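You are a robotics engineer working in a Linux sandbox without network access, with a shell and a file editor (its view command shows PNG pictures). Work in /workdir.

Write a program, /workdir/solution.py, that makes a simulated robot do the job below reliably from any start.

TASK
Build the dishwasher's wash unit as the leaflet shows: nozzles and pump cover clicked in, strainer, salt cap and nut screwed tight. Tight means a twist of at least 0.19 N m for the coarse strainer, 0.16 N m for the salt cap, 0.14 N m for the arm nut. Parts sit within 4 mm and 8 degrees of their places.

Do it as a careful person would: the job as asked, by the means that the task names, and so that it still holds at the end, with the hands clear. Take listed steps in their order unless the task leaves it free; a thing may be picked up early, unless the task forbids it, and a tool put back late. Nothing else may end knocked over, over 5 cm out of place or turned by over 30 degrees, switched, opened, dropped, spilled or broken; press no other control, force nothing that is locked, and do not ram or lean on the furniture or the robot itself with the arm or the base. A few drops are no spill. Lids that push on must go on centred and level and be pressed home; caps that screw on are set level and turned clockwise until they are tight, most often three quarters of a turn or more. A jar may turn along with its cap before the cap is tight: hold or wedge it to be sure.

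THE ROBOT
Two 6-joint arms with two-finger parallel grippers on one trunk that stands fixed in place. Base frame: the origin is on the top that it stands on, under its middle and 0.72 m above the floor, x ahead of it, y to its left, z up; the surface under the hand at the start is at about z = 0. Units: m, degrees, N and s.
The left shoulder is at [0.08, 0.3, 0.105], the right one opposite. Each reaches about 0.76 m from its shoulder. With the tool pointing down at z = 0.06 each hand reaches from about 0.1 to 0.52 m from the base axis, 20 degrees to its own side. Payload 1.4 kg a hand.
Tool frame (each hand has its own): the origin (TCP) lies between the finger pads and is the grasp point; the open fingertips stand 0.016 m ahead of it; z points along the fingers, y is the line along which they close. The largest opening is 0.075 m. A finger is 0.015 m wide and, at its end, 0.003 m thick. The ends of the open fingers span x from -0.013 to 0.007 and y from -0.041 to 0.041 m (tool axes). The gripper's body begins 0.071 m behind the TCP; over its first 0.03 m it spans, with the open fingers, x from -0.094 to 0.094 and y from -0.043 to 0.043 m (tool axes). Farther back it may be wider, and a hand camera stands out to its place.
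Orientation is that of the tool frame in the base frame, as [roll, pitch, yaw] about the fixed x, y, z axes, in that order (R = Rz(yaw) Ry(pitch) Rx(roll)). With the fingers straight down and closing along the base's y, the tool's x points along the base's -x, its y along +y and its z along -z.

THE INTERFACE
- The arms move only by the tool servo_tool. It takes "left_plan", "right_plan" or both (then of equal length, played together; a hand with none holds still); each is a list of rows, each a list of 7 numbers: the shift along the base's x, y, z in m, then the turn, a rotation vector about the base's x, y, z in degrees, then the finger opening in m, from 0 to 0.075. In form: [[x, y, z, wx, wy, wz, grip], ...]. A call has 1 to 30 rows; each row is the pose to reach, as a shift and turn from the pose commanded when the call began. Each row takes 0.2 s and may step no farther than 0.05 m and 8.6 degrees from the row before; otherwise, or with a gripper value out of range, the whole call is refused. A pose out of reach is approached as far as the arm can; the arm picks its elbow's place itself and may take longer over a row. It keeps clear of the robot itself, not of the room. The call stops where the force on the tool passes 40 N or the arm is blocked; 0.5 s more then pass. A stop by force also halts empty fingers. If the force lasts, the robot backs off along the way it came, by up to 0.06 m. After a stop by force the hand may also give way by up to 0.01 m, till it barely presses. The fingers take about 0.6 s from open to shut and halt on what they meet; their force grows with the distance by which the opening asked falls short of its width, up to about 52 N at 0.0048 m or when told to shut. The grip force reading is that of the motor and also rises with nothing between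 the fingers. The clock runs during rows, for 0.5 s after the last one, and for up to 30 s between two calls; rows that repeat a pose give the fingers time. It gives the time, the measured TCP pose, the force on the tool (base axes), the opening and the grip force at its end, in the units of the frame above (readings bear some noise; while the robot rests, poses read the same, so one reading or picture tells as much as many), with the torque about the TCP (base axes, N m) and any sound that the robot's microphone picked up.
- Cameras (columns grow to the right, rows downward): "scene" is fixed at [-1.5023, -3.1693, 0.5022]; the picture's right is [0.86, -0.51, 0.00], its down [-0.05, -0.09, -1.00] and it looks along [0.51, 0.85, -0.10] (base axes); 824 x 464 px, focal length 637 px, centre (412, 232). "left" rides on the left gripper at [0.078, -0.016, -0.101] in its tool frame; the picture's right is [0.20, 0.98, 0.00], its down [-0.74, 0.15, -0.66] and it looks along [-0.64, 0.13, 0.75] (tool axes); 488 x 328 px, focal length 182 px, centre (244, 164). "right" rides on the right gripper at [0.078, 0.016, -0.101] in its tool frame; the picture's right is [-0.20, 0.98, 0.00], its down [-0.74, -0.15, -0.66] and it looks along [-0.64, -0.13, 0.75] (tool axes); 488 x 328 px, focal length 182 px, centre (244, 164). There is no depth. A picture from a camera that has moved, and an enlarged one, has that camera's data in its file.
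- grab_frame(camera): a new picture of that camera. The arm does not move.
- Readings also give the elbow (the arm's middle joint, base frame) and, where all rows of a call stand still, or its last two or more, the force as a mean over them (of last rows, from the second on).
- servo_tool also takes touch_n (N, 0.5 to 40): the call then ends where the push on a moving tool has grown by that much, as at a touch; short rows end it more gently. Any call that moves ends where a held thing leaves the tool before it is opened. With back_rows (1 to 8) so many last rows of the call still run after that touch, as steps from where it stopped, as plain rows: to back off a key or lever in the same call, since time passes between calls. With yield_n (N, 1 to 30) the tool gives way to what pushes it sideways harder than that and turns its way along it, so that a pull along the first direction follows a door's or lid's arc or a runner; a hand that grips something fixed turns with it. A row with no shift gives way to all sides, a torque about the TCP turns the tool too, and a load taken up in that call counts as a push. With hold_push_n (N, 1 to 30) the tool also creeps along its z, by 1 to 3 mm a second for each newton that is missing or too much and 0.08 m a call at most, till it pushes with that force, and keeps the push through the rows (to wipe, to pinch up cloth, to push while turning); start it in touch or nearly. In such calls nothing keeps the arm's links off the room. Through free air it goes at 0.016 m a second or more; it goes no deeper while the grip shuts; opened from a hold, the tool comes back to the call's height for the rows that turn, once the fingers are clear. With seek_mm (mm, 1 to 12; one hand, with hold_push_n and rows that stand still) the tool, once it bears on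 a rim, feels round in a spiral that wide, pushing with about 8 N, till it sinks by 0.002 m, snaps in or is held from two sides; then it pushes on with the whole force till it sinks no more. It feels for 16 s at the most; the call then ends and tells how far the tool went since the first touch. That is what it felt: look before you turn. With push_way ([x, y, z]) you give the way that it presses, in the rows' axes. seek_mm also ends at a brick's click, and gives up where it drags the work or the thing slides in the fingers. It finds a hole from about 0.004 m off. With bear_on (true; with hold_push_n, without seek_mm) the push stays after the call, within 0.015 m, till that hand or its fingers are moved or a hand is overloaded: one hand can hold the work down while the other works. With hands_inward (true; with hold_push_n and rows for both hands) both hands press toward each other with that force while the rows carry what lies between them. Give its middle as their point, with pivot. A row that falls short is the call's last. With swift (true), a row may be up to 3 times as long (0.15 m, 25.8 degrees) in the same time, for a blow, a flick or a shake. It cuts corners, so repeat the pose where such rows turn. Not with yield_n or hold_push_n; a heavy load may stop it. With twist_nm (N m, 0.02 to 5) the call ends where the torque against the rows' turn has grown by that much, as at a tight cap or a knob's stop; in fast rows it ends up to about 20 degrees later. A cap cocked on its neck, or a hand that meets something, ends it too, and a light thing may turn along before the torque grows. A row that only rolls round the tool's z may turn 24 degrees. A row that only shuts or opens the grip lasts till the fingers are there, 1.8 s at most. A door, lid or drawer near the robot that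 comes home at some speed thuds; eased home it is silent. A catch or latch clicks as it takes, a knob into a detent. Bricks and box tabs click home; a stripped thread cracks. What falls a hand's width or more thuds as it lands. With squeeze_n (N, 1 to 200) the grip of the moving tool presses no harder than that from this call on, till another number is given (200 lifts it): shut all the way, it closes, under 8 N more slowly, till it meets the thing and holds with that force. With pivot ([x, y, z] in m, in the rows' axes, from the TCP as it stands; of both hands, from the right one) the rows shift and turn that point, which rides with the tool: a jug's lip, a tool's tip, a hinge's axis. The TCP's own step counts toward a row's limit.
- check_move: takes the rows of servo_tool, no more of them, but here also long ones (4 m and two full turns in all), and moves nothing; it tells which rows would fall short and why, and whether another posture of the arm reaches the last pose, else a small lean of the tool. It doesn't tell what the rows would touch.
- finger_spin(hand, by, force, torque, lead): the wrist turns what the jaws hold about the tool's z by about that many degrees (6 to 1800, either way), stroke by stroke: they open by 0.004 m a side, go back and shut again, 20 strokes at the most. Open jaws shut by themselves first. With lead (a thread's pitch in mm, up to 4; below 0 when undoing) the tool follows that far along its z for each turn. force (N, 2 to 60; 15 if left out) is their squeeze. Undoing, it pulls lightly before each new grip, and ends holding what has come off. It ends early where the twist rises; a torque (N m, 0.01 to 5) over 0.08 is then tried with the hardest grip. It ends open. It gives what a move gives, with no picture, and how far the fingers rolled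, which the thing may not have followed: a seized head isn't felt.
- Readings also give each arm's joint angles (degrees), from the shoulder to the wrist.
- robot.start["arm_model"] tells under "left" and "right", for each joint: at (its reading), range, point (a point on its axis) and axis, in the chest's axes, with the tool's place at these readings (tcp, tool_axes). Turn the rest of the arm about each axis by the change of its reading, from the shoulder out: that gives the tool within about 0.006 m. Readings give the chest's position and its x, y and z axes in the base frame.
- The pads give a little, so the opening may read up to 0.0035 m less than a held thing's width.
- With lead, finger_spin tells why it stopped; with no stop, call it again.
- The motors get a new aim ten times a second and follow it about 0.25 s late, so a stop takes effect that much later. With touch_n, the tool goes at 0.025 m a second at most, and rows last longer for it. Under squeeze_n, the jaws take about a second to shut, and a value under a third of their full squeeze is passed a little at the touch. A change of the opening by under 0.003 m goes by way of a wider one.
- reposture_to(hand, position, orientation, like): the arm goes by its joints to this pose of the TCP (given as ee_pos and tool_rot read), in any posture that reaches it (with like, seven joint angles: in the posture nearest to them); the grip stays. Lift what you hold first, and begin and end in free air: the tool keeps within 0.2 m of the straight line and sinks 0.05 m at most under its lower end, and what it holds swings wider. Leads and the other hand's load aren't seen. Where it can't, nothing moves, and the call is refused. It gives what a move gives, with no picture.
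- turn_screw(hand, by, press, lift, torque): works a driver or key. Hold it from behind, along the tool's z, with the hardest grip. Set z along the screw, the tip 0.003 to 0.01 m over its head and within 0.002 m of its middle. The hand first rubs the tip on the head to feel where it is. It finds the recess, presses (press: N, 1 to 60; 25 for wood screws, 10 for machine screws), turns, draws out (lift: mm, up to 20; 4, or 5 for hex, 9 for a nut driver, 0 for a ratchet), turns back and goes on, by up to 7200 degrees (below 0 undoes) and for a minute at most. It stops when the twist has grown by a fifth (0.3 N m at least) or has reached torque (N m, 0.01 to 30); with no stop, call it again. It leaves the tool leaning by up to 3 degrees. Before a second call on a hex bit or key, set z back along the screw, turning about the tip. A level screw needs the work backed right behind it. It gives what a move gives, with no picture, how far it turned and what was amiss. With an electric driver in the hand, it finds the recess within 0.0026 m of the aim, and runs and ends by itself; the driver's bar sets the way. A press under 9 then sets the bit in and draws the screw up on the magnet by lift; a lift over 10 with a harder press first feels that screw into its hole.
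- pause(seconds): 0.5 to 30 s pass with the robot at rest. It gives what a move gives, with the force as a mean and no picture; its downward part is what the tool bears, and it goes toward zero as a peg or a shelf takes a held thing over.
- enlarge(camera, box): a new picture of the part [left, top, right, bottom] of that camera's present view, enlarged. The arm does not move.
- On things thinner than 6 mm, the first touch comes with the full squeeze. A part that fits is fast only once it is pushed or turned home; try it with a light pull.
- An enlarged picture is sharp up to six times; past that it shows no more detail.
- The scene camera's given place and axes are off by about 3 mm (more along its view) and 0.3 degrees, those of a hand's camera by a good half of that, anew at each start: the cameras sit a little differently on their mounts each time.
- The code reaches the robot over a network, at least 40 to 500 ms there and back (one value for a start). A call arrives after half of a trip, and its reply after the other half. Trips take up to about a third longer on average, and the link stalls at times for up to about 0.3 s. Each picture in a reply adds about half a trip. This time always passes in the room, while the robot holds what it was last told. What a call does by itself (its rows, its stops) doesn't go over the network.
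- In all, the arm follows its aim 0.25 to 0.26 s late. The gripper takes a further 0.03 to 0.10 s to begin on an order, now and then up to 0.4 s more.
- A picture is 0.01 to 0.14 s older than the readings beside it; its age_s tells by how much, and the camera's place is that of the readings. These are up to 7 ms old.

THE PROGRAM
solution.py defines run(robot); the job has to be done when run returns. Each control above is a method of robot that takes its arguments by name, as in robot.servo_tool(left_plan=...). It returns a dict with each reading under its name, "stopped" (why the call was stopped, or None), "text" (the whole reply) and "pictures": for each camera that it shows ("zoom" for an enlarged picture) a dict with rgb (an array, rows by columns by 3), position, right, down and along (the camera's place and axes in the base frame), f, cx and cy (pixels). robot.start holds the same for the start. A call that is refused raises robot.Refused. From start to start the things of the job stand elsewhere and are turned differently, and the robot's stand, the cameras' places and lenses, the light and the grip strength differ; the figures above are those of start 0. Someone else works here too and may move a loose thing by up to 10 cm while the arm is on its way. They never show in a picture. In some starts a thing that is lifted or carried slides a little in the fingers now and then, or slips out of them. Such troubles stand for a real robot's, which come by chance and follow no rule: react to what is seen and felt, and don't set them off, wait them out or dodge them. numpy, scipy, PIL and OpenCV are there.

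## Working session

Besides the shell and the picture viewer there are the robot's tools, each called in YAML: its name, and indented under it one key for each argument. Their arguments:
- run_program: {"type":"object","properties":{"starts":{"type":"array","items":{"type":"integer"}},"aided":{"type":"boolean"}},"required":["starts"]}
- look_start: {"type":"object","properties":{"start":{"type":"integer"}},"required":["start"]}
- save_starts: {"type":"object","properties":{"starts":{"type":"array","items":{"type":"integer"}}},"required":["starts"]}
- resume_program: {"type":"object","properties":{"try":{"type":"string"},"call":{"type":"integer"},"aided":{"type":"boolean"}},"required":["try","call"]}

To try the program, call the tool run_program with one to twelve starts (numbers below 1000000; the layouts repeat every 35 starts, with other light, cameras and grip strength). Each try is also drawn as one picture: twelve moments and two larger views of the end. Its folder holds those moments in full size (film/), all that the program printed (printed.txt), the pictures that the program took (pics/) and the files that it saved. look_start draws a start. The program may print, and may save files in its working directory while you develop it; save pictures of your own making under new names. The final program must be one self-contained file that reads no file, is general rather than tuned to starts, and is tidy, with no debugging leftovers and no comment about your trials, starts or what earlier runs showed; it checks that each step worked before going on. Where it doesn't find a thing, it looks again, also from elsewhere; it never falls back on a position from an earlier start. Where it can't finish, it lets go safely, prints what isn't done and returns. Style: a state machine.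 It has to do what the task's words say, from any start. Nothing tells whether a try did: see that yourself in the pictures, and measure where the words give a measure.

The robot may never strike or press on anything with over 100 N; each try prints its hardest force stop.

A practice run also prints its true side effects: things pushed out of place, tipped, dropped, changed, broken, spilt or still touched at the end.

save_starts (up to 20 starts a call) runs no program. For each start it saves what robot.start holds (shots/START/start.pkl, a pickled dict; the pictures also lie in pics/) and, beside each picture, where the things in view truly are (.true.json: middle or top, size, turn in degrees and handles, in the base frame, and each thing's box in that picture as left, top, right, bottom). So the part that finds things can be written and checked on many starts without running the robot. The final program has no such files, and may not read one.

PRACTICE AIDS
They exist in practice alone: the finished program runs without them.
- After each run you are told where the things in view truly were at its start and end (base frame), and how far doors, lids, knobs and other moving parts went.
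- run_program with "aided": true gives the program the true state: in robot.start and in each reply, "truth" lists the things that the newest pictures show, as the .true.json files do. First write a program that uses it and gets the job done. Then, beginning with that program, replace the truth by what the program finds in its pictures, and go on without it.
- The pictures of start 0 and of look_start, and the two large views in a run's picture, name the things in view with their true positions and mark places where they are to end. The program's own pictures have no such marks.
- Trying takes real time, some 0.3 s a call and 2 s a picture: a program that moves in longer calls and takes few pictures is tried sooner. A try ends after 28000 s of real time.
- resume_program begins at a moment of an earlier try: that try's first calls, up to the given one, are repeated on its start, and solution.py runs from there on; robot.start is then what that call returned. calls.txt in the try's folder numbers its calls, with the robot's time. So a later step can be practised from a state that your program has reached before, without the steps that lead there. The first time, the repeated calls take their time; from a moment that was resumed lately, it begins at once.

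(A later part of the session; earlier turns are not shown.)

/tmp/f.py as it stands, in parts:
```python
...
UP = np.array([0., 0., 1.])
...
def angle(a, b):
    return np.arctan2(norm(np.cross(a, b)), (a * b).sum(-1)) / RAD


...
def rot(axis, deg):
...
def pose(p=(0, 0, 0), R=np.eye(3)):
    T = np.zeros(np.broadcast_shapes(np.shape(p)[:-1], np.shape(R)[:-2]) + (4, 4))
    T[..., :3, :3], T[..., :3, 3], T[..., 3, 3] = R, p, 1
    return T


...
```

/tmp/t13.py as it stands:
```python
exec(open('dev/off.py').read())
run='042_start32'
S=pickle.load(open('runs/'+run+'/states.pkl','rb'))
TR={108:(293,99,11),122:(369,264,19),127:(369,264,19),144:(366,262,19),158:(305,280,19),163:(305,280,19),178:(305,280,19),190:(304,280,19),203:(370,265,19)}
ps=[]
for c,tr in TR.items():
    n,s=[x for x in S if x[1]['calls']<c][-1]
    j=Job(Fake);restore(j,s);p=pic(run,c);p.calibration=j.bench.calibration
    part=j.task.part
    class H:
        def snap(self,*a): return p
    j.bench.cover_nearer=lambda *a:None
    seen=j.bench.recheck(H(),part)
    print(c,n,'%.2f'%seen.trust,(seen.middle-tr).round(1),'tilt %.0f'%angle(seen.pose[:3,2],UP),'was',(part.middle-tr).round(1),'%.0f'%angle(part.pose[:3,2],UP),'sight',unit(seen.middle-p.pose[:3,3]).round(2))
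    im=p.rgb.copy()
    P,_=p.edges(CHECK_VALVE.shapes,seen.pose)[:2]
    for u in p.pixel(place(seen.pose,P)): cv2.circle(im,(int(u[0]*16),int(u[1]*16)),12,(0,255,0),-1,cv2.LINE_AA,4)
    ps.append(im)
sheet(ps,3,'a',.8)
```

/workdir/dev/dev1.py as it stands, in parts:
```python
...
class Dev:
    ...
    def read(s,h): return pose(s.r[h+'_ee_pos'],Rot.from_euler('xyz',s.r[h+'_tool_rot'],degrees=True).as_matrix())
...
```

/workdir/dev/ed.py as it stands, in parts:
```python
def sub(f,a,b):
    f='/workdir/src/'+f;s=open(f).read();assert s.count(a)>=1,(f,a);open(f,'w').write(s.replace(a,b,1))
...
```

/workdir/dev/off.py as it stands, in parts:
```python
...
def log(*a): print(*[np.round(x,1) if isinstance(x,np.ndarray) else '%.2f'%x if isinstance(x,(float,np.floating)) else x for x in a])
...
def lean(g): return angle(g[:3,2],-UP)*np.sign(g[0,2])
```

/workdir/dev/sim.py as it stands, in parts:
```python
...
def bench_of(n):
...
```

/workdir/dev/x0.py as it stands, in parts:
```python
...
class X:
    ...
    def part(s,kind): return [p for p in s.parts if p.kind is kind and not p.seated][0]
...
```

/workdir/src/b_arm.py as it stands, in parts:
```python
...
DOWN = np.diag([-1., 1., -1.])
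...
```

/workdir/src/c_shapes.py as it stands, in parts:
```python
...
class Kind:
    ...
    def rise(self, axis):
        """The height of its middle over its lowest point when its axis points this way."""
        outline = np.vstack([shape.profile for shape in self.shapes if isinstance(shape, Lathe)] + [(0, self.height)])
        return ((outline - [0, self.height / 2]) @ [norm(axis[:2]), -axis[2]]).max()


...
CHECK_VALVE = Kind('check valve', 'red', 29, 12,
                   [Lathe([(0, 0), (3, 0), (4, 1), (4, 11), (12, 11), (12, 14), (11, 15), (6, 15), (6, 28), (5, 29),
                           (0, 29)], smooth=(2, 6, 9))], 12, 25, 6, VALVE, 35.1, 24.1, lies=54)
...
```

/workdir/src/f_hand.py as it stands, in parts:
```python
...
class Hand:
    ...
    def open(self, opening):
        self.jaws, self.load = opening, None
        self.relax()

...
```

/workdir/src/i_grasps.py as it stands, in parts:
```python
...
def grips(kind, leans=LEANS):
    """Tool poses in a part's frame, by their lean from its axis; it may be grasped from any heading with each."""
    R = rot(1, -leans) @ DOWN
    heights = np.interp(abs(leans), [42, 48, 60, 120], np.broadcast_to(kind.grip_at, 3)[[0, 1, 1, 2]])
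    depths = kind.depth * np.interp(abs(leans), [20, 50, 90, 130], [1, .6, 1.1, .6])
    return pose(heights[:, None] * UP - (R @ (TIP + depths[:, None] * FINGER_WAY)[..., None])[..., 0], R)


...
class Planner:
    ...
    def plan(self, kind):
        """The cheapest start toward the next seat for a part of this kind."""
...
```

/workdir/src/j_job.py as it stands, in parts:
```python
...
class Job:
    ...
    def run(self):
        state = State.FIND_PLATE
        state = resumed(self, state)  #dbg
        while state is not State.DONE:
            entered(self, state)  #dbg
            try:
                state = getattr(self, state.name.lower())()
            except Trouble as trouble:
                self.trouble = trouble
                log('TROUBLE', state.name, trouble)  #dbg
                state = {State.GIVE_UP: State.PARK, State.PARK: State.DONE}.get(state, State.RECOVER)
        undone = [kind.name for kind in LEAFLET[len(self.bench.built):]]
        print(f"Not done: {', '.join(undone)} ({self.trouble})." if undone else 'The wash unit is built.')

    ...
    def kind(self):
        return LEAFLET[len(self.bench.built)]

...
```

```bash
cd /workdir && export OMP_NUM_THREADS=1 && sed -i 's/^TR=.*/TR={142:(293,99,11),162:(369,264,19),166:(369,264,19),179:(366,262,19),199:(305,280,19),203:(305,280,19),212:(305,280,19),223:(304,280,19),241:(370,265,19)}/' /tmp/t13.py && python /tmp/t13.py; sed -n 60,170p src/d_vision.py
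```

```text
142 APPROACH 0.49 [ 3.2  0.5 -0.4] tilt 113 was [ 4.4 -4.   5. ] 109 sight [ 0.56  0.08 -0.83]
162 APPROACH 0.58 [ 1.2  1.  -0.5] tilt 113 was [3.4 3.7 0.1] 93 sight [ 0.2   0.92 -0.33]
166 APPROACH 0.46 [ 2.4  0.3 -1.3] tilt 113 was [1.1 1.4 0.1] 114 sight [-0.05  0.63 -0.77]
179 APPROACH 0.48 [ 3.7 -0.5 -1.3] tilt 113 was [ 5.3  3.8 -2.9] 115 sight [ 0.06 -0.45 -0.89]
199 APPROACH 0.57 [ 1.2  0.5 -0.7] tilt 113 was [3.8 3.4 0.1] 93 sight [ 0.09  0.94 -0.34]
203 APPROACH 0.43 [ 2.3 -0.3 -1. ] tilt 113 was [ 1.1 -0.7  0. ] 112 sight [ 0.1  -0.25 -0.96]
212 APPROACH 0.52 [ 2.2  1.1 -2.4] tilt 113 was [ 2.8 -1.2 -5. ] 109 sight [-0.06  0.42 -0.91]
223 APPROACH 0.44 [ 3.4 -1.6 -1.2] tilt 113 was [ 3.3  1.3 -2.6] 113 sight [ 0.06 -0.64 -0.77]
241 APPROACH 0.59 [ 0.8  0.9 -0.6] tilt 113 was [2.7 3.5 0.1] 93 sight [ 0.2   0.92 -0.33]
    def cover(self, pieces, margin=3, but=()):
        apart = cv2.distanceTransform(1 - self.silhouette(pieces), cv2.DIST_L2, 3) > margin
        self.free, self.directions = self.free & (apart | (self.silhouette(but) > 0)), None

    def shows(self, Q, border=3):
        u = self.project(Q)
        shown = (Q[:, 2] > 20) & (u > border).all(1) & (u < np.array(self.free.shape[::-1]) - border - 1).all(1)
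        shown[shown] = self.free[u[shown, 1].astype(int), u[shown, 0].astype(int)]
        return shown

    def field(self, blur):
        """Edge directions as doubled angles, blurred."""
        if self.directions is None:
            gx, gy = cv2.Sobel(self.smooth, -1, 1, 0) / 8, cv2.Sobel(self.smooth, -1, 0, 1) / 8
            xx, xy, yy = (gx * gx).sum(2), (gx * gy).sum(2), (gy * gy).sum(2)
            self.directions = np.dstack([xx - yy, 2 * xy]) * np.float32(self.free / (xx + yy + 60))[..., None]
        return cv2.GaussianBlur(self.directions, (0, 0), blur)

    def edges(self, shapes, T):
        """A thing's edge points in view: in its frame, in the camera's, and their normals in the picture."""
        view = inv(self.pose) @ T
        eye = inv(view)[:3, 3]
        points, tangents = (np.vstack(a) for a in zip(*(shape.edges(eye) for shape in shapes)))
        shown = self.shows(place(view, points))
        for shape in shapes:
            shown[shown] = ~shape.hides(points[shown], eye)
        for shape, at in self.screens:
            shown[shown] = ~shape.hides(place(inv(at) @ T, points[shown]), place(inv(at) @ T, eye))
        Q, t = place(view, points[shown]), tangents[shown] @ view[:3, :3].T
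        along = unit(t[:, :2] * Q[:, 2:] - Q[:, :2] * t[:, 2:])
        return points[shown], Q, np.c_[-along[:, 1], along[:, 0]]

    def match(self, Q, normals, reach):
        """Offset to the likeliest edge along each normal, and the trust in it."""
        steps = np.arange(-reach - 2, reach + 3)
        line = self.project(Q)[:, None] + steps[:, None] * normals[:, None]
        across = (normals[:, ::-1] * [1, -1])[:, None]
        colours = sum(cv2.remap(self.smooth, (line + k * across).astype(np.float32), None, cv2.INTER_CUBIC,
                                borderMode=cv2.BORDER_REPLICATE) for k in (-1, 0, 1)) / 3
        slope = norm(colours[:, 2:] - colours[:, :-2]) / 2
        mid, steps = slope[:, 1:-1], steps[2:-2]
        peaks = (mid >= slope[:, :-2]) & (mid >= slope[:, 2:])
        score = peaks * mid / (mid + 4) * np.exp(-(steps / reach) ** 2)
        i, j = np.arange(len(Q)), score.argmax(1)
        a, b, c = slope[i, j], slope[i, j + 1], slope[i, j + 2]
        offsets = (steps[j] + .5 * (a - c) / np.minimum(a - 2 * b + c, -1e-6)).clip(-reach, reach)
        return offsets, np.where(score[i, j] > 0, b * b / (b * b + 25), 0)


def pieces(shapes, T):
    return [place(T, solid) for shape in shapes for solid in shape.solids()]


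def spread(sigmas, centre=(0, 0, 0)):
    """Covariance of a twist, from its spreads about a centre."""
    A = np.eye(6)
    A[:3, 3:] = np.cross(centre, np.eye(3)).T * RAD
    return A @ np.diag(np.square(sigmas)) @ A.T


def search(picture, shapes, T, covariance, draws=900):
    """Coarse pose: draws poses round T and narrows in on those whose edges lie on the picture's."""
    points, Q, normals = picture.edges(shapes, T)
    if len(points) < 12:
        return T
    rng = np.random.default_rng(0)
    keep = rng.permutation(len(points))[:200]
    points, (nx, ny) = np.float32(np.c_[points[keep], np.ones(len(keep))].T), normals[keep].T
    doubled = np.float32(np.c_[nx * nx - ny * ny, 2 * nx * ny]).ravel() / len(keep)
    lens = np.c_[picture.f * np.eye(3, 2), [*picture.centre, 1]] @ (inv(picture.pose) @ T)[:3]
    root = np.linalg.cholesky(covariance + 1e-9 * np.eye(6))

    def pixels(z):
        x, y, depth = np.float32(lens @ twist(z @ root.T)).swapaxes(0, 1).copy() @ points
        return x / depth.clip(1), y / depth.clip(1)

    z = rng.normal(size=(3 * draws, 6))
    scatter = np.std(pixels(z[:50]), axis=1).mean()
    for blur in np.geomspace(np.clip(scatter / 4, 1.5, 8), 1.2, 5).round(1):
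        score = cv2.remap(picture.field(blur), *pixels(z), cv2.INTER_LINEAR).reshape(len(z), -1) @ doubled
        best = z[np.argsort(.003 * (z * z).sum(1) - score)[:40]]
        z = best[rng.integers(0, 40, draws)]
        z = z + .6 * rng.multivariate_normal(np.zeros(6), np.cov(best.T) + 1e-4 * np.eye(6), draws)
        z[0] = best[0]
    return T @ twist(best[0] @ root.T)


def fit(pictures, shapes, guess, covariance, coarse=True, reaches=(5, 4, 3, 2, 2)):
    """The pose that lays a thing's edges on the pictures', and the share of its edges that are found."""
    T = search(pictures[0], shapes, guess, covariance) if coarse else guess
    stiffness = np.linalg.inv(covariance + 1e-8 * np.eye(6))
    for reach in reaches:
        rows = []
        for picture in pictures:
            points, Q, normals = picture.edges(shapes, T)
            if len(points):
                g = np.c_[normals, -(normals * Q[:, :2]).sum(1) / Q[:, 2]] * picture.f / Q[:, 2:]
                g = g @ picture.pose[:3, :3].T @ T[:3, :3]
                rows.append((np.c_[g, np.cross(points, g) * RAD], *picture.match(Q, normals, reach)))
        if sum(len(row[1]) for row in rows) < 12:
            return T, 0.
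        J, offsets, trust = (np.concatenate(a) for a in zip(*rows))
        moved, step = twist_of(inv(guess) @ T), np.zeros(6)
        for _ in range(4):
            w = trust / (1 + ((offsets - J @ step) / (.3 * reach)) ** 2)
            step = np.linalg.solve(J.T @ (J * w[:, None]) + stiffness, J.T @ (w * offsets) - stiffness @ moved)
        T = T @ twist(step)
    for picture in pictures: picture.__dict__.setdefault('drawn', []).append(picture.project(picture.edges(shapes, T)[1]))  #dbg
    return T, (trust * (abs(offsets - J @ step) < 1)).mean()
```

View /workdir/pics/a.png

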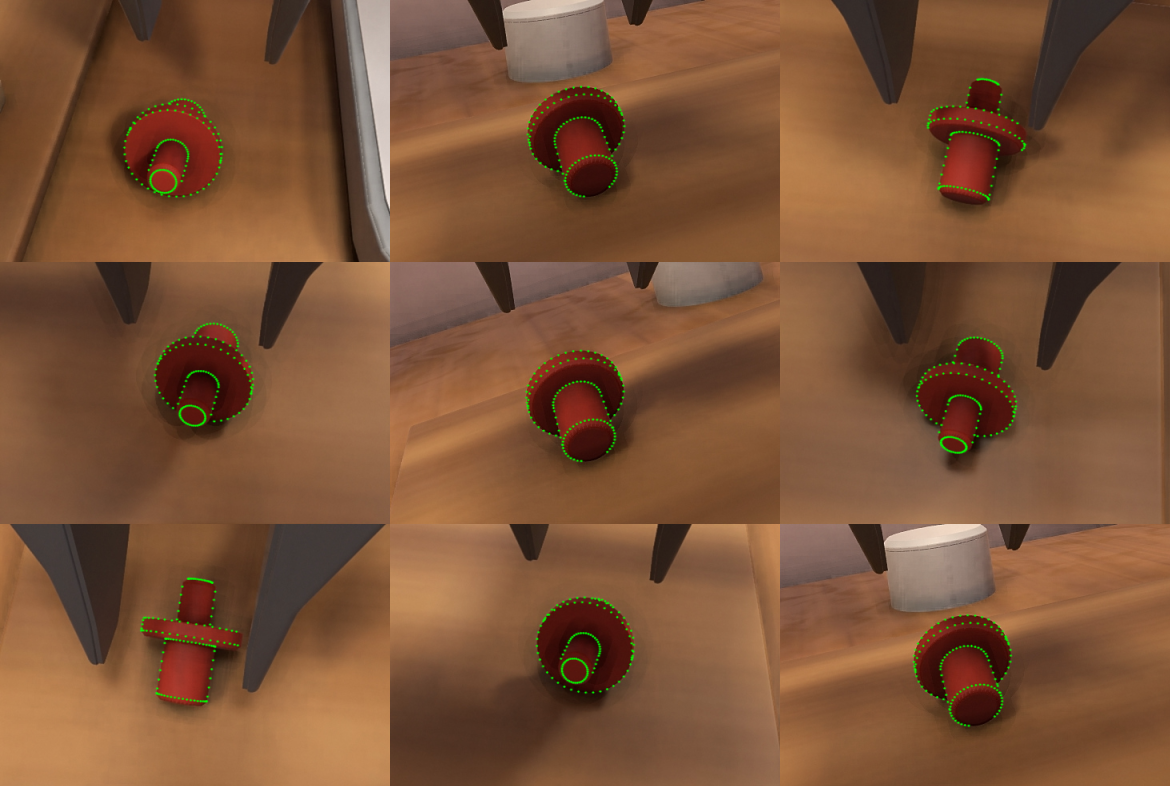

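```bash
cd /workdir && export OMP_NUM_THREADS=1 && cat > /tmp/e2.py <<'E'
exec(open('/workdir/dev/ed.py').read())
sub('i_grasps.py',"""    R = rot(1, -leans) @ DOWN
""","""    if kind.width < 1.5 * kind.radius:  # held by a knob, the fingers have to clear the flange under it
        leans = leans[(leans >= -60) & (leans < 100)]
    R = rot(1, -leans) @ DOWN
""")
sub('j_job.py',"""            except Trouble as trouble:
                self.trouble = trouble
""","""            except (Trouble, ValueError) as trouble:
                self.trouble = trouble
                if isinstance(trouble, ValueError): log(_tb.format_exc()[-700:])  #dbg
""")
E
python /tmp/e2.py && cat > /tmp/t14.py <<'E'
exec(open('dev/sim.py').read().split("if __name__")[0])
for tilt,az in ((113,0),(113,120),(113,250),(54,40),(54,200)):
    b=bench_of(32);pl=Planner(b);k=CHECK_VALVE;part=[p for p in b.loose if p.kind is k][0]
    R=rot(2,az)@rot(1,tilt);part.pose=pose(np.array([293,99,k.rise(R[:,2])]),R)@pose(-k.middle);o=''
    for it in range(5):
        p=pl.plan(k);o+=' %s%+.0f:%.0f'%(p.hand.name[0].upper(),lean(p.grip),p.cost)
        if p.rest is None: break
        part.pose=p.rest;o+='>%d'%angle(p.rest[:3,2],UP)
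    print(tilt,az,o,flush=True)
E
python /tmp/t14.py; dev/mx.sh; rm -rf /tmp/src_043; cp -r src /tmp/src_043
```

```text
113 0  L+98:8>54 R+25:1
113 120  R+98:30>54 R+30:1
113 250  L+98:23>54 R+25:1
54 40  L+35:1
54 200  R+15:0
```

run_program:
  starts: [72,67,58,41,74,44,52,55,60,66,68,61]

```text
start 72: the program ran to its end; ended at 1196 s after 881 calls; force stops 0; side effects: none; picture: runs/043_start72/film.png
truly, at the start (base frame, m): sump plate middle [0.235, 0.007, 0.062], turned -156.0 degrees; mesh sleeve middle [0.461, 0.459, 0.02], turned -70.0 degrees; arm pillar middle [0.333, 0.333, 0.039], turned 95.0 degrees; bearing ring middle [0.467, -0.317, 0.02], turned -88.0 degrees; wash arm middle [0.495, -0.02, 0.019], turned -87.0 degrees; thrust washer middle [0.47, -0.407, 0.018], turned -88.0 degrees; pump cover middle [0.497, 0.271, 0.025], turned 76.0 degrees; coarse strainer middle [0.426, 0.37, 0.038], turned -13.0 degrees; salt cap middle [0.312, 0.494, 0.011], turned -32.0 degrees; arm nut middle [0.584, -0.372, 0.016], turned -180.0 degrees; spray nozzle middle [0.409, -0.466, 0.011], turned 63.0 degrees; drive nozzle middle [0.309, -0.278, 0.011], turned -68.0 degrees; spray nozzle middle [0.292, -0.468, 0.011], turned -91.0 degrees; drive nozzle middle [0.484, -0.259, 0.011], turned -131.0 degrees; sump board middle [0.38, 0.285, 0.012], turned -90.0 degrees; nozzle board middle [0.448, -0.363, 0.01], turned -88.0 degrees
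truly, at the end (base frame, m): sump plate middle [0.234, 0.007, 0.062], turned -157.0 degrees; arm pillar middle [0.234, 0.007, 0.053], turned 26.0 degrees; wash arm middle [0.234, 0.007, 0.099], turned -156.0 degrees; pump cover middle [0.322, -0.007, 0.039], turned 26.0 degrees; salt cap middle [0.143, 0.011, 0.033], turned -94.0 degrees; arm nut middle [0.234, 0.007, 0.121], turned 15.0 degrees; spray nozzle middle [0.348, 0.057, 0.109], turned -8.0 degrees; drive nozzle middle [0.382, 0.073, 0.109], turned -54.0 degrees; tall hoop middle [0.3, -0.59, 0.064], turned -90.0 degrees; sump board middle [0.38, 0.285, 0.012], turned -90.0 degrees; low hoop middle [0.3, -0.624, 0.048], turned -90.0 degrees; nozzle board middle [0.448, -0.363, 0.01], turned -88.0 degrees; low hoop middle [0.3, -0.658, 0.048], turned -90.0 degrees; tall hoop middle [0.3, -0.692, 0.064], turned -90.0 degrees; cutlery holder middle [0.43, -0.635, 0.051], turned 0.0 degrees; tall hoop middle [0.3, -0.726, 0.064], turned -90.0 degrees
The wash unit is built.
built 19 calls 881 cpu 191 real 07:52 2751
442|620 TROUBLE the thrust washer is not where it was 0.33
604|874 BACK OFF spray nozzle 1 117.84 0.30
645|919 BACK OFF spray nozzle 1 118.99 -0.50
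846|1159 BACK OFF drive nozzle 1 120.83 0.70

start 67: the program ran to its end; ended at 1298 s after 936 calls; force stops 0; side effects: none; picture: runs/043_start67/film.png
truly, at the start (base frame, m): sump plate middle [0.34, -0.08, 0.062], turned -90.0 degrees; check valve middle [0.351, 0.106, 0.015], turned 138.0 degrees; mesh sleeve middle [0.557, 0.257, 0.02], turned -96.0 degrees; arm pillar middle [0.522, 0.101, 0.014], turned 31.0 degrees; bearing ring middle [0.366, -0.341, 0.02], turned -90.0 degrees; wash arm middle [0.495, -0.08, 0.019], turned -90.0 degrees; thrust washer middle [0.366, -0.431, 0.018], turned -90.0 degrees; pump cover middle [0.399, 0.42, 0.017], turned 151.0 degrees; arm nut middle [0.373, -0.276, 0.015], turned 0.0 degrees; spray nozzle middle [0.431, -0.377, 0.019], turned -128.0 degrees; spray nozzle middle [0.45, -0.216, 0.011], turned -6.0 degrees; spray nozzle middle [0.419, -0.335, 0.019], turned -97.0 degrees; drive nozzle middle [0.403, -0.54, 0.007], turned -167.0 degrees; spray nozzle middle [0.549, -0.375, 0.011], turned -158.0 degrees; sump board middle [0.38, 0.235, 0.012], turned -90.0 degrees; nozzle board middle [0.346, -0.386, 0.01], turned -90.0 degrees
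truly, at the end (base frame, m): sump plate middle [0.364, -0.038, 0.062], turned -90.0 degrees; mesh sleeve middle [0.324, 0.045, 0.042], turned 88.0 degrees; arm pillar middle [0.364, -0.038, 0.053], turned -8.0 degrees; wash arm middle [0.364, -0.038, 0.099], turned -90.0 degrees; thrust washer middle [0.364, -0.038, 0.108], turned 134.0 degrees; pump cover middle [0.413, 0.037, 0.039], turned 90.0 degrees; coarse strainer middle [0.325, 0.044, 0.054], turned 113.0 degrees; salt cap middle [0.324, -0.12, 0.033], turned -144.0 degrees; arm nut middle [0.364, -0.038, 0.121], turned -105.0 degrees; spray nozzle middle [0.364, -0.124, 0.109], turned -66.0 degrees; spray nozzle middle [0.364, 0.01, 0.109], turned 43.0 degrees; spray nozzle middle [0.364, -0.162, 0.109], turned -42.0 degrees; drive nozzle middle [0.364, 0.124, 0.109], turned 134.0 degrees; spray nozzle middle [0.364, 0.048, 0.109], turned -75.0 degrees; spray nozzle middle [0.364, -0.086, 0.109], turned 88.0 degrees; spray nozzle middle [0.364, 0.086, 0.109], turned 15.0 degrees
The wash unit is built.
built 19 calls 936 cpu 238 real 07:53 2913
100|162 BACK OFF mesh sleeve 1 42.32 -2.00
196|278 TROUBLE SCREW the seat of the salt cap is not where it was
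475|663 TROUBLE the arm nut is not where it was 0.00
841|1163 BACK OFF drive nozzle 1 118.85 0.80
899|1248 BACK OFF drive nozzle 1 108.73 -4.10
905|1251 TROUBLE check failed drive nozzle 0.70 [-0.2 -0.3  1.5] 1.76

start 58: the program ran to its end; ended at 1567 s after 929 calls; force stops 0; side effects: none; picture: runs/043_start58/film.png
truly, at the start (base frame, m): sump plate middle [0.31, 0.186, 0.062], turned -90.0 degrees; pump impeller middle [0.449, 0.725, 0.014], turned 165.0 degrees; mesh sleeve middle [0.502, 0.617, 0.02], turned -173.0 degrees; wash arm middle [0.451, 0.216, 0.019], turned -90.0 degrees; thrust washer middle [0.392, -0.13, 0.018], turned -94.0 degrees; pump cover middle [0.083, 0.493, 0.017], turned 124.0 degrees; coarse strainer middle [0.214, 0.724, 0.03], turned -144.0 degrees; salt cap middle [0.432, 0.452, 0.019], turned -126.0 degrees; arm nut middle [0.469, -0.145, 0.019], turned 123.0 degrees; drive nozzle middle [0.396, -0.09, 0.019], turned 131.0 degrees; drive nozzle middle [0.472, -0.052, 0.019], turned 45.0 degrees; cutlery holder middle [0.38, -0.385, 0.051], turned 0.0 degrees; arm rest middle [0.451, 0.216, 0.006], turned -90.0 degrees; tall hoop middle [0.25, -0.34, 0.064], turned -90.0 degrees; low hoop middle [0.25, -0.374, 0.048], turned -90.0 degrees; low hoop middle [0.25, -0.408, 0.048], turned -90.0 degrees
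truly, at the end (base frame, m): sump plate middle [0.308, 0.184, 0.062], turned -93.0 degrees; arm pillar middle [0.308, 0.185, 0.053], turned -114.0 degrees; wash arm middle [0.308, 0.184, 0.099], turned -93.0 degrees; pump cover middle [0.36, 0.257, 0.039], turned 81.0 degrees; salt cap middle [0.263, 0.105, 0.033], turned -144.0 degrees; arm nut middle [0.308, 0.184, 0.121], turned -144.0 degrees; spray nozzle middle [0.306, 0.136, 0.11], turned -22.0 degrees; spray nozzle middle [0.304, 0.099, 0.109], turned -73.0 degrees; drive nozzle middle [0.3, 0.023, 0.109], turned 97.0 degrees; spray nozzle middle [0.314, 0.308, 0.109], turned 56.0 degrees; spray nozzle middle [0.302, 0.061, 0.11], turned 134.0 degrees; drive nozzle middle [0.316, 0.346, 0.109], turned 79.0 degrees; tall hoop middle [0.25, -0.442, 0.064], turned -90.0 degrees; tall hoop middle [0.25, -0.476, 0.064], turned -90.0 degrees; low hoop middle [0.25, -0.408, 0.048], turned -90.0 degrees; tall hoop middle [0.25, -0.34, 0.064], turned -90.0 degrees
The wash unit is built.
built 19 calls 929 cpu 373 real 07:52 3258
397|634 TROUBLE the thrust washer is not where it was 0.19
615|1020 BACK OFF spray nozzle 1 117.85 -0.10
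702|1152 TROUBLE GRIP the fingers met something on their way down
732|1236 TROUBLE GRIP the fingers met something on their way down
740|1270 TROUBLE GRIP the fingers met something on their way down
748|1293 TROUBLE GRIP the fingers met something on their way down
852|1471 BACK OFF drive nozzle 1 118.56 -0.50
897|1527 BACK OFF drive nozzle 1 117.36 -0.60

start 41: the program ran to its end; ended at 606 s after 285 calls; force stops 3, the hardest at 40 N; side effects: none; picture: runs/043_start41/film.png
truly, at the start (base frame, m): sump plate middle [0.243, 0.108, 0.062], turned 19.0 degrees; pump impeller middle [0.203, 0.277, 0.014], turned 17.0 degrees; mesh sleeve middle [0.544, 0.559, 0.02], turned 124.0 degrees; arm pillar middle [0.552, 0.282, 0.014], turned 84.0 degrees; bearing ring middle [0.41, -0.179, 0.02], turned -87.0 degrees; wash arm middle [0.498, 0.084, 0.019], turned 86.0 degrees; thrust washer middle [0.414, -0.268, 0.018], turned -87.0 degrees; pump cover middle [0.206, 0.358, 0.017], turned -19.0 degrees; coarse strainer middle [0.351, 0.512, 0.033], turned 63.0 degrees; salt cap middle [0.444, 0.434, 0.019], turned 119.0 degrees; arm nut middle [0.186, -0.092, 0.011], turned 36.0 degrees; spray nozzle middle [0.394, -0.133, 0.019], turned 80.0 degrees; spray nozzle middle [0.421, -0.308, 0.019], turned 124.0 degrees; spray nozzle middle [0.271, -0.372, 0.011], turned -17.0 degrees; drive nozzle middle [0.495, -0.255, 0.019], turned 34.0 degrees; spray nozzle middle [0.465, -0.354, 0.011], turned 136.0 degrees
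truly, at the end (base frame, m): sump plate middle [0.243, 0.108, 0.062], turned 19.0 degrees; check valve middle [0.533, 0.428, 0.015], turned 87.0 degrees; pump impeller middle [0.203, 0.277, 0.014], turned 17.0 degrees; mesh sleeve middle [0.546, 0.646, 0.02], turned 125.0 degrees; arm pillar middle [0.552, 0.282, 0.014], turned 84.0 degrees; bearing ring middle [0.41, -0.179, 0.02], turned -87.0 degrees; wash arm middle [0.498, 0.084, 0.019], turned 86.0 degrees; thrust washer middle [0.414, -0.268, 0.018], turned -87.0 degrees; pump cover middle [0.206, 0.358, 0.017], turned -19.0 degrees; coarse strainer middle [0.351, 0.512, 0.033], turned 63.0 degrees; salt cap middle [0.444, 0.434, 0.019], turned 119.0 degrees; arm nut middle [0.186, -0.092, 0.011], turned 36.0 degrees; spray nozzle middle [0.394, -0.133, 0.019], turned 80.0 degrees; spray nozzle middle [0.421, -0.308, 0.019], turned 124.0 degrees; spray nozzle middle [0.271, -0.372, 0.011], turned -17.0 degrees; drive nozzle middle [0.495, -0.255, 0.019], turned 34.0 degrees
Not done: mesh sleeve, pump impeller, check valve, salt cap, coarse strainer, pump cover, arm pillar, bearing ring, wash arm, thrust washer, arm nut, spray nozzle, spray nozzle, spray nozzle, spray nozzle, spray nozzle, spray nozzle, drive nozzle, drive nozzle (the left hand was stopped in row 16 (left hand): the force on the tool passed its limit at 40 N (the readings are from after the stop); the commanded pose is now the measured one).
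built 0 calls 285 cpu 249 real 07:52 1082
87|163 TROUBLE the mesh sleeve is not where it was 0.00
171|306 TROUBLE the mesh sleeve is not where it was 0.29
250|441 TROUBLE APPROACH the left hand met something on its way
254|473 TROUBLE APPROACH the right hand was stopped in row 15 (right hand): the force on the tool passed its limit at 40 N (the re
258|502 TROUBLE the mesh sleeve is not where it was 0.27
268|538 TROUBLE APPROACH the right hand was stopped in row 11 (right hand): the force on the tool passed its limit at 40 N (the re
272|569 TROUBLE the mesh sleeve is not where it was 0.28
283|600 TROUBLE APPROACH the left hand was stopped in row 16 (left hand): the force on the tool passed its limit at 40 N (the read

start 74: the program ran to its end; ended at 1505 s after 847 calls; force stops 0; side effects: none; picture: runs/043_start74/film.png
truly, at the start (base frame, m): sump plate middle [0.339, 0.062, 0.062], turned -90.0 degrees; mesh sleeve middle [0.413, 0.402, 0.028], turned -2.0 degrees; arm pillar middle [0.389, 0.235, 0.031], turned -104.0 degrees; bearing ring middle [0.4, -0.19, 0.02], turned -90.0 degrees; wash arm middle [0.495, 0.07, 0.019], turned -90.0 degrees; thrust washer middle [0.4, -0.28, 0.018], turned -90.0 degrees; pump cover middle [0.357, 0.554, 0.017], turned 155.0 degrees; coarse strainer middle [0.479, 0.506, 0.034], turned -73.0 degrees; salt cap middle [0.463, 0.326, 0.019], turned 8.0 degrees; arm nut middle [0.193, 0.102, 0.011], turned -135.0 degrees; spray nozzle middle [0.446, -0.116, 0.011], turned -16.0 degrees; spray nozzle middle [0.545, -0.061, 0.011], turned -101.0 degrees; spray nozzle middle [0.517, -0.254, 0.011], turned 129.0 degrees; spray nozzle middle [0.565, -0.247, 0.011], turned -40.0 degrees; nozzle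 board middle [0.38, -0.235, 0.01], turned -90.0 degrees; sump board middle [0.38, 0.385, 0.012], turned -90.0 degrees
truly, at the end (base frame, m): sump plate middle [0.338, 0.061, 0.062], turned -94.0 degrees; check valve middle [0.38, -0.017, 0.039], turned -162.0 degrees; mesh sleeve middle [0.304, 0.145, 0.042], turned -87.0 degrees; wash arm middle [0.338, 0.061, 0.099], turned -94.0 degrees; thrust washer middle [0.338, 0.061, 0.108], turned -4.0 degrees; pump cover middle [0.391, 0.132, 0.039], turned 68.0 degrees; coarse strainer middle [0.304, 0.146, 0.054], turned -6.0 degrees; salt cap middle [0.292, -0.018, 0.033], turned -104.0 degrees; arm nut middle [0.338, 0.061, 0.121], turned -20.0 degrees; spray nozzle middle [0.341, 0.109, 0.11], turned -43.0 degrees; spray nozzle middle [0.346, 0.185, 0.109], turned -23.0 degrees; drive nozzle middle [0.349, 0.223, 0.109], turned -64.0 degrees; spray nozzle middle [0.33, -0.062, 0.109], turned -1.0 degrees; spray nozzle middle [0.344, 0.147, 0.11], turned 39.0 degrees; drive nozzle middle [0.327, -0.101, 0.109], turned 27.0 degrees; tall hoop middle [0.3, -0.49, 0.064], turned -90.0 degrees
The wash unit is built.
built 19 calls 847 cpu 204 real 07:52 3107
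263|482 TROUBLE the pump cover is not where it was 0.00
519|941 BACK OFF spray nozzle 1 120.20 -1.10
703|1240 BACK OFF spray nozzle 1 121.27 -0.90
816|1456 BACK OFF drive nozzle 1 118.97 -1.60

start 44: the program ran to its end; ended at 1040 s after 791 calls; force stops 0; side effects: none; picture: runs/043_start44/film.png
truly, at the start (base frame, m): sump plate middle [0.299, 0.052, 0.062], turned -4.0 degrees; pump impeller middle [0.448, 0.338, 0.022], turned -122.0 degrees; mesh sleeve middle [0.525, 0.19, 0.024], turned -88.0 degrees; arm pillar middle [0.218, 0.338, 0.014], turned -89.0 degrees; bearing ring middle [0.4, -0.29, 0.02], turned -90.0 degrees; wash arm middle [0.495, -0.03, 0.019], turned -90.0 degrees; thrust washer middle [0.4, -0.38, 0.018], turned -90.0 degrees; pump cover middle [0.354, 0.493, 0.017], turned 170.0 degrees; coarse strainer middle [0.57, 0.431, 0.03], turned -118.0 degrees; salt cap middle [0.239, 0.215, 0.015], turned -98.0 degrees; arm nut middle [0.431, -0.514, 0.011], turned 126.0 degrees; spray nozzle middle [0.459, -0.443, 0.011], turned -58.0 degrees; drive nozzle middle [0.439, -0.248, 0.019], turned 142.0 degrees; spray nozzle middle [0.428, -0.34, 0.019], turned -49.0 degrees; drive nozzle middle [0.295, -0.492, 0.011], turned -108.0 degrees; sump board middle [0.38, 0.285, 0.012], turned -90.0 degrees
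truly, at the end (base frame, m): sump plate middle [0.304, 0.056, 0.062], turned -8.0 degrees; mesh sleeve middle [0.218, 0.027, 0.042], turned -151.0 degrees; arm pillar middle [0.304, 0.056, 0.053], turned -124.0 degrees; wash arm middle [0.304, 0.056, 0.099], turned 173.0 degrees; thrust washer middle [0.304, 0.056, 0.108], turned 173.0 degrees; pump cover middle [0.236, 0.114, 0.039], turned 149.0 degrees; coarse strainer middle [0.218, 0.028, 0.054], turned -37.0 degrees; salt cap middle [0.38, 0.006, 0.033], turned -171.0 degrees; arm nut middle [0.304, 0.056, 0.121], turned -79.0 degrees; spray nozzle middle [0.427, 0.041, 0.11], turned -105.0 degrees; spray nozzle middle [0.257, 0.062, 0.109], turned 67.0 degrees; spray nozzle middle [0.39, 0.045, 0.11], turned 20.0 degrees; drive nozzle middle [0.465, 0.036, 0.109], turned 89.0 degrees; spray nozzle middle [0.352, 0.05, 0.11], turned 160.0 degrees; spray nozzle middle [0.219, 0.067, 0.11], turned 106.0 degrees; spray nozzle middle [0.181, 0.072, 0.11], turned 22.0 degrees
The wash unit is built.
built 19 calls 791 cpu 156 real 07:53 2537
168|229 BACK OFF salt cap 1 49.55 0.10
710|953 BACK OFF drive nozzle 1 116.89 0.10
753|997 BACK OFF drive nozzle 1 119.08 -1.60

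start 52: the program ran to its end; ended at 1109 s after 616 calls; force stops 0; side effects: none; picture: runs/043_start52/film.png
truly, at the start (base frame, m): sump plate middle [0.297, 0.08, 0.062], turned -87.0 degrees; check valve middle [0.422, 0.461, 0.023], turned -9.0 degrees; arm pillar middle [0.382, 0.283, 0.039], turned -102.0 degrees; bearing ring middle [0.35, -0.19, 0.02], turned -90.0 degrees; wash arm middle [0.447, 0.062, 0.019], turned -92.0 degrees; thrust washer middle [0.35, -0.28, 0.018], turned -90.0 degrees; coarse strainer middle [0.338, 0.402, 0.038], turned 128.0 degrees; salt cap middle [0.294, 0.549, 0.011], turned 6.0 degrees; spray nozzle middle [0.417, -0.338, 0.011], turned -76.0 degrees; spray nozzle middle [0.504, -0.276, 0.007], turned 75.0 degrees; drive nozzle middle [0.321, -0.349, 0.011], turned 179.0 degrees; sump board middle [0.342, 0.374, 0.012], turned -91.0 degrees; nozzle board middle [0.33, -0.235, 0.01], turned -90.0 degrees; tall hoop middle [0.25, -0.49, 0.064], turned -90.0 degrees; cutlery holder middle [0.38, -0.535, 0.051], turned 0.0 degrees; arm rest middle [0.447, 0.062, 0.006], turned -92.0 degrees
truly, at the end (base frame, m): sump plate middle [0.298, 0.079, 0.062], turned -90.0 degrees; mesh sleeve middle [0.258, 0.161, 0.042], turned -25.0 degrees; arm pillar middle [0.298, 0.079, 0.053], turned -144.0 degrees; wash arm middle [0.445, 0.043, 0.019], turned -102.0 degrees; pump cover middle [0.346, 0.154, 0.039], turned 10.0 degrees; coarse strainer middle [0.258, 0.161, 0.054], turned -144.0 degrees; arm nut middle [0.573, -0.195, 0.011], turned 85.0 degrees; spray nozzle middle [0.417, -0.338, 0.011], turned -76.0 degrees; spray nozzle middle [0.504, -0.276, 0.007], turned 75.0 degrees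; tall hoop middle [0.25, -0.49, 0.064], turned -90.0 degrees; low hoop middle [0.25, -0.524, 0.048], turned -90.0 degrees; low hoop middle [0.25, -0.558, 0.048], turned -90.0 degrees; tall hoop middle [0.25, -0.592, 0.064], turned -90.0 degrees; sump board middle [0.342, 0.374, 0.012], turned -91.0 degrees; cutlery holder middle [0.38, -0.535, 0.051], turned 0.0 degrees; tall hoop middle [0.25, -0.626, 0.064], turned -90.0 degrees
Not done: thrust washer, arm nut, spray nozzle, spray nozzle, spray nozzle, spray nozzle, spray nozzle, spray nozzle, drive nozzle, drive nozzle (no thrust washer is to be found).
built 9 calls 616 cpu 170 real 07:53 1836
353|628 TROUBLE CARRY the wash arm slipped out
381|675 TROUBLE check failed thrust washer 0.26 [-0.7  1.6 -2.5] 1.44

start 55: the program ran to its end; ended at 1488 s after 854 calls; force stops 0; side effects: none; picture: runs/043_start55/film.png
truly, at the start (base frame, m): sump plate middle [0.31, -0.13, 0.062], turned -88.0 degrees; check valve middle [0.352, 0.18, 0.023], turned -29.0 degrees; mesh sleeve middle [0.495, 0.281, 0.026], turned -157.0 degrees; arm pillar middle [0.235, 0.338, 0.031], turned 23.0 degrees; wash arm middle [0.485, -0.126, 0.019], turned -91.0 degrees; thrust washer middle [0.413, -0.489, 0.018], turned -89.0 degrees; pump cover middle [0.147, 0.105, 0.017], turned 147.0 degrees; coarse strainer middle [0.407, 0.326, 0.03], turned 86.0 degrees; arm nut middle [0.225, -0.561, 0.011], turned -173.0 degrees; spray nozzle middle [0.529, -0.495, 0.011], turned -140.0 degrees; drive nozzle middle [0.419, -0.292, 0.011], turned 179.0 degrees; spray nozzle middle [0.307, -0.311, 0.011], turned 92.0 degrees; spray nozzle middle [0.191, -0.384, 0.011], turned -71.0 degrees; drive nozzle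 middle [0.565, -0.451, 0.011], turned -129.0 degrees; sump board middle [0.38, 0.185, 0.012], turned -90.0 degrees; tall hoop middle [0.3, -0.69, 0.064], turned -90.0 degrees
truly, at the end (base frame, m): sump plate middle [0.309, -0.131, 0.062], turned -92.0 degrees; check valve middle [0.354, -0.207, 0.039], turned -82.0 degrees; mesh sleeve middle [0.271, -0.048, 0.042], turned 145.0 degrees; arm pillar middle [0.309, -0.13, 0.053], turned -67.0 degrees; bearing ring middle [0.309, -0.131, 0.088], turned 7.0 degrees; wash arm middle [0.309, -0.131, 0.099], turned -93.0 degrees; thrust washer middle [0.309, -0.131, 0.108], turned 106.0 degrees; pump cover middle [0.36, -0.058, 0.039], turned 89.0 degrees; coarse strainer middle [0.272, -0.048, 0.054], turned -156.0 degrees; salt cap middle [0.266, -0.211, 0.033], turned -154.0 degrees; arm nut middle [0.309, -0.131, 0.121], turned 42.0 degrees; spray nozzle middle [0.316, -0.007, 0.109], turned 89.0 degrees; spray nozzle middle [0.304, -0.217, 0.109], turned -141.0 degrees; spray nozzle middle [0.312, -0.083, 0.109], turned 145.0 degrees; spray nozzle middle [0.306, -0.179, 0.109], turned 10.0 degrees; drive nozzle middle [0.318, 0.03, 0.109], turned -56.0 degrees
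The wash unit is built.
built 19 calls 854 cpu 179 real 07:52 3022
642|1151 BACK OFF spray nozzle 1 118.43 -1.60
693|1232 TROUBLE APPROACH the right hand met something on its way
697|1241 TROUBLE APPROACH the right hand met something on its way
701|1248 TROUBLE the spray nozzle is not where it was 0.26
769|1359 BACK OFF drive nozzle 1 118.24 -0.10
818|1434 BACK OFF drive nozzle 1 116.57 -0.50

start 60: the program ran to its end; ended at 1253 s after 898 calls; force stops 0; side effects: none; picture: runs/043_start60/film.png
truly, at the start (base frame, m): sump plate middle [0.226, 0.06, 0.062], turned 167.0 degrees; check valve middle [0.451, 0.283, 0.023], turned -73.0 degrees; mesh sleeve middle [0.3, 0.589, 0.02], turned -97.0 degrees; arm pillar middle [0.422, 0.334, 0.039], turned 144.0 degrees; bearing ring middle [0.4, -0.19, 0.02], turned -90.0 degrees; wash arm middle [0.457, 0.065, 0.019], turned -88.0 degrees; thrust washer middle [0.4, -0.28, 0.018], turned -90.0 degrees; pump cover middle [0.274, 0.356, 0.025], turned 118.0 degrees; coarse strainer middle [0.419, 0.531, 0.03], turned -47.0 degrees; salt cap middle [0.49, 0.361, 0.019], turned 83.0 degrees; arm nut middle [0.443, -0.339, 0.016], turned -97.0 degrees; spray nozzle middle [0.382, -0.122, 0.007], turned 7.0 degrees; drive nozzle middle [0.303, -0.349, 0.011], turned -137.0 degrees; spray nozzle middle [0.47, -0.187, 0.019], turned -108.0 degrees; nozzle board middle [0.38, -0.235, 0.01], turned -90.0 degrees; sump board middle [0.38, 0.385, 0.012], turned -90.0 degrees
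truly, at the end (base frame, m): sump plate middle [0.225, 0.063, 0.062], turned 163.0 degrees; mesh sleeve middle [0.315, 0.077, 0.042], turned 118.0 degrees; arm pillar middle [0.225, 0.062, 0.053], turned 86.0 degrees; wash arm middle [0.225, 0.063, 0.099], turned -16.0 degrees; pump cover middle [0.283, -0.005, 0.039], turned 55.0 degrees; coarse strainer middle [0.315, 0.077, 0.054], turned 4.0 degrees; salt cap middle [0.158, 0.125, 0.033], turned -118.0 degrees; arm nut middle [0.225, 0.063, 0.121], turned 126.0 degrees; spray nozzle middle [0.308, 0.038, 0.109], turned 2.0 degrees; spray nozzle middle [0.344, 0.028, 0.109], turned -150.0 degrees; spray nozzle middle [0.271, 0.049, 0.11], turned -134.0 degrees; drive nozzle middle [0.381, 0.017, 0.109], turned -107.0 degrees; tall hoop middle [0.3, -0.49, 0.064], turned -90.0 degrees; low hoop middle [0.3, -0.524, 0.048], turned -90.0 degrees; low hoop middle [0.3, -0.558, 0.048], turned -90.0 degrees; tall hoop middle [0.3, -0.592, 0.064], turned -90.0 degrees
The wash unit is built.
built 19 calls 898 cpu 207 real 07:52 3039
612|888 BACK OFF spray nozzle 1 123.64 1.20
658|947 BACK OFF spray nozzle 1 122.76 -1.40
732|1062 BACK OFF spray nozzle 1 118.19 0.90
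813|1164 BACK OFF drive nozzle 1 119.58 0.50
825|1176 BACK OFF drive nozzle 2 118.66 0.10
847|1200 BACK OFF drive nozzle 3 118.68 -3.40
868|1222 BACK OFF drive nozzle 4 119.26 -0.50

start 66: the program ran to its end; ended at 1204 s after 886 calls; force stops 0; side effects: none; picture: runs/043_start66/film.png
truly, at the start (base frame, m): sump plate middle [0.269, -0.114, 0.062], turned 85.0 degrees; pump impeller middle [0.416, 0.031, 0.014], turned 175.0 degrees; mesh sleeve middle [0.532, 0.257, 0.028], turned 85.0 degrees; arm pillar middle [0.377, 0.235, 0.039], turned -156.0 degrees; wash arm middle [0.482, -0.155, 0.019], turned -89.0 degrees; thrust washer middle [0.391, -0.511, 0.018], turned -94.0 degrees; pump cover middle [0.448, 0.325, 0.023], turned -31.0 degrees; coarse strainer middle [0.124, 0.153, 0.03], turned -114.0 degrees; salt cap middle [0.509, 0.159, 0.019], turned 165.0 degrees; arm nut middle [0.614, -0.455, 0.011], turned -172.0 degrees; spray nozzle middle [0.348, -0.552, 0.019], turned 110.0 degrees; spray nozzle middle [0.332, -0.482, 0.023], turned -73.0 degrees; spray nozzle middle [0.217, -0.348, 0.011], turned 160.0 degrees; spray nozzle middle [0.313, -0.31, 0.007], turned 3.0 degrees; spray nozzle middle [0.256, -0.301, 0.011], turned 49.0 degrees; spray nozzle middle [0.241, -0.468, 0.011], turned -176.0 degrees
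truly, at the end (base frame, m): sump plate middle [0.269, -0.114, 0.062], turned 84.0 degrees; mesh sleeve middle [0.3, -0.199, 0.042], turned 57.0 degrees; arm pillar middle [0.268, -0.114, 0.053], turned -167.0 degrees; bearing ring middle [0.269, -0.113, 0.088], turned -82.0 degrees; wash arm middle [0.269, -0.114, 0.099], turned -95.0 degrees; pump cover middle [0.213, -0.183, 0.039], turned -145.0 degrees; coarse strainer middle [0.3, -0.199, 0.054], turned -46.0 degrees; salt cap middle [0.317, -0.036, 0.033], turned -164.0 degrees; spray nozzle middle [0.258, -0.237, 0.109], turned -114.0 degrees; spray nozzle middle [0.273, -0.066, 0.11], turned -21.0 degrees; spray nozzle middle [0.264, -0.162, 0.109], turned -117.0 degrees; drive nozzle middle [0.254, -0.275, 0.109], turned -157.0 degrees; nozzle board middle [0.374, -0.464, 0.01], turned -94.0 degrees; sump board middle [0.417, 0.21, 0.012], turned -96.0 degrees; tall hoop middle [0.3, -0.69, 0.064], turned -90.0 degrees; low hoop middle [0.3, -0.724, 0.048], turned -90.0 degrees
The wash unit is built.
built 19 calls 886 cpu 197 real 07:53 2786
183|264 BACK OFF salt cap 1 47.59 -0.40
547|776 BACK OFF spray nozzle 1 118.34 -0.20
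621|859 BACK OFF spray nozzle 1 118.96 -0.80
746|1051 BACK OFF spray nozzle 1 117.81 -0.90
770|1076 BACK OFF spray nozzle 2 116.99 -0.50
852|1164 BACK OFF drive nozzle 1 111.24 -6.60
858|1168 TROUBLE check failed drive nozzle 0.85 [0.2 0.3 1.9] 0.85

start 68: the program ran to its end; ended at 1386 s after 923 calls; force stops 0; side effects: none; picture: runs/043_start68/film.png
truly, at the start (base frame, m): sump plate middle [0.351, -0.149, 0.062], turned -91.0 degrees; mesh sleeve middle [0.099, 0.113, 0.02], turned 27.0 degrees; arm pillar middle [0.097, -0.033, 0.031], turned -75.0 degrees; wash arm middle [0.512, -0.134, 0.019], turned -90.0 degrees; thrust washer middle [0.4, -0.48, 0.018], turned -90.0 degrees; pump cover middle [0.464, 0.094, 0.022], turned 158.0 degrees; coarse strainer middle [0.345, 0.313, 0.035], turned -104.0 degrees; salt cap middle [0.533, 0.216, 0.017], turned -82.0 degrees; arm nut middle [0.46, -0.391, 0.019], turned -91.0 degrees; spray nozzle middle [0.434, -0.543, 0.011], turned 86.0 degrees; spray nozzle middle [0.401, -0.342, 0.019], turned 47.0 degrees; drive nozzle middle [0.214, -0.431, 0.011], turned 131.0 degrees; spray nozzle middle [0.326, -0.569, 0.011], turned -49.0 degrees; drive nozzle middle [0.289, -0.326, 0.011], turned -22.0 degrees; sump board middle [0.401, 0.203, 0.012], turned -79.0 degrees; tall hoop middle [0.3, -0.69, 0.064], turned -90.0 degrees
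truly, at the end (base frame, m): sump plate middle [0.348, -0.149, 0.062], turned -94.0 degrees; check valve middle [0.39, -0.227, 0.039], turned -93.0 degrees; mesh sleeve middle [0.313, -0.064, 0.042], turned -61.0 degrees; arm pillar middle [0.348, -0.149, 0.053], turned -134.0 degrees; bearing ring middle [0.348, -0.149, 0.088], turned 1.0 degrees; wash arm middle [0.348, -0.149, 0.099], turned -94.0 degrees; thrust washer middle [0.348, -0.149, 0.108], turned 107.0 degrees; pump cover middle [0.401, -0.077, 0.039], turned 145.0 degrees; coarse strainer middle [0.314, -0.064, 0.054], turned -80.0 degrees; salt cap middle [0.302, -0.228, 0.033], turned -125.0 degrees; arm nut middle [0.348, -0.149, 0.121], turned -8.0 degrees; spray nozzle middle [0.344, -0.197, 0.109], turned -81.0 degrees; drive nozzle middle [0.336, -0.311, 0.109], turned -162.0 degrees; spray nozzle middle [0.351, -0.101, 0.109], turned 170.0 degrees; drive nozzle middle [0.36, 0.012, 0.109], turned 4.0 degrees; nozzle board middle [0.379, -0.435, 0.01], turned -90.0 degrees
The wash unit is built.
built 19 calls 923 cpu 198 real 07:52 3140
633|979 BACK OFF spray nozzle 1 117.78 -0.60
653|1003 BACK OFF spray nozzle 2 119.21 0.20
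689|1045 TROUBLE CARRY the spray nozzle slipped out
802|1226 BACK OFF drive nozzle 1 116.65 0.10
850|1294 BACK OFF drive nozzle 1 117.13 -0.40
873|1321 BACK OFF drive nozzle 2 118.84 -0.10
896|1348 BACK OFF drive nozzle 3 118.97 -0.60

start 61: the program ran to its end; ended at 1155 s after 829 calls; force stops 0; side effects: none; picture: runs/043_start61/film.png
truly, at the start (base frame, m): sump plate middle [0.343, 0.065, 0.062], turned -87.0 degrees; check valve middle [0.569, 0.362, 0.015], turned -177.0 degrees; mesh sleeve middle [0.472, 0.468, 0.028], turned 129.0 degrees; arm pillar middle [0.308, 0.241, 0.031], turned -125.0 degrees; bearing ring middle [0.4, -0.19, 0.02], turned -90.0 degrees; wash arm middle [0.497, 0.058, 0.019], turned -88.0 degrees; thrust washer middle [0.4, -0.28, 0.018], turned -90.0 degrees; pump cover middle [0.42, 0.265, 0.022], turned -10.0 degrees; coarse strainer middle [0.168, 0.268, 0.03], turned 84.0 degrees; salt cap middle [0.499, 0.378, 0.019], turned -170.0 degrees; arm nut middle [0.303, -0.387, 0.011], turned -28.0 degrees; spray nozzle middle [0.19, -0.087, 0.011], turned -100.0 degrees; spray nozzle middle [0.548, -0.229, 0.011], turned 63.0 degrees; spray nozzle middle [0.524, -0.168, 0.011], turned -28.0 degrees; drive nozzle middle [0.454, -0.298, 0.019], turned 169.0 degrees; spray nozzle middle [0.2, -0.158, 0.011], turned 43.0 degrees
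truly, at the end (base frame, m): sump plate middle [0.344, 0.064, 0.062], turned -90.0 degrees; mesh sleeve middle [0.305, 0.146, 0.042], turned 81.0 degrees; arm pillar middle [0.344, 0.064, 0.053], turned -126.0 degrees; wash arm middle [0.344, 0.064, 0.099], turned 90.0 degrees; thrust washer middle [0.344, 0.064, 0.108], turned 179.0 degrees; pump cover middle [0.392, 0.139, 0.039], turned -31.0 degrees; coarse strainer middle [0.304, 0.146, 0.054], turned -122.0 degrees; salt cap middle [0.304, -0.018, 0.033], turned 148.0 degrees; arm nut middle [0.344, 0.064, 0.121], turned 160.0 degrees; spray nozzle middle [0.343, -0.06, 0.11], turned 123.0 degrees; spray nozzle middle [0.345, 0.15, 0.11], turned -86.0 degrees; spray nozzle middle [0.345, 0.112, 0.109], turned -165.0 degrees; drive nozzle middle [0.346, 0.226, 0.109], turned 5.0 degrees; spray nozzle middle [0.344, -0.022, 0.109], turned -91.0 degrees; spray nozzle middle [0.344, 0.016, 0.11], turned 63.0 degrees; spray nozzle middle [0.345, 0.188, 0.109], turned -170.0 degrees
The wash unit is built.
built 19 calls 829 cpu 182 real 07:52 2622
728|1011 BACK OFF drive nozzle 1 123.61 0.50
795|1108 BACK OFF drive nozzle 1 117.13 -1.00
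```

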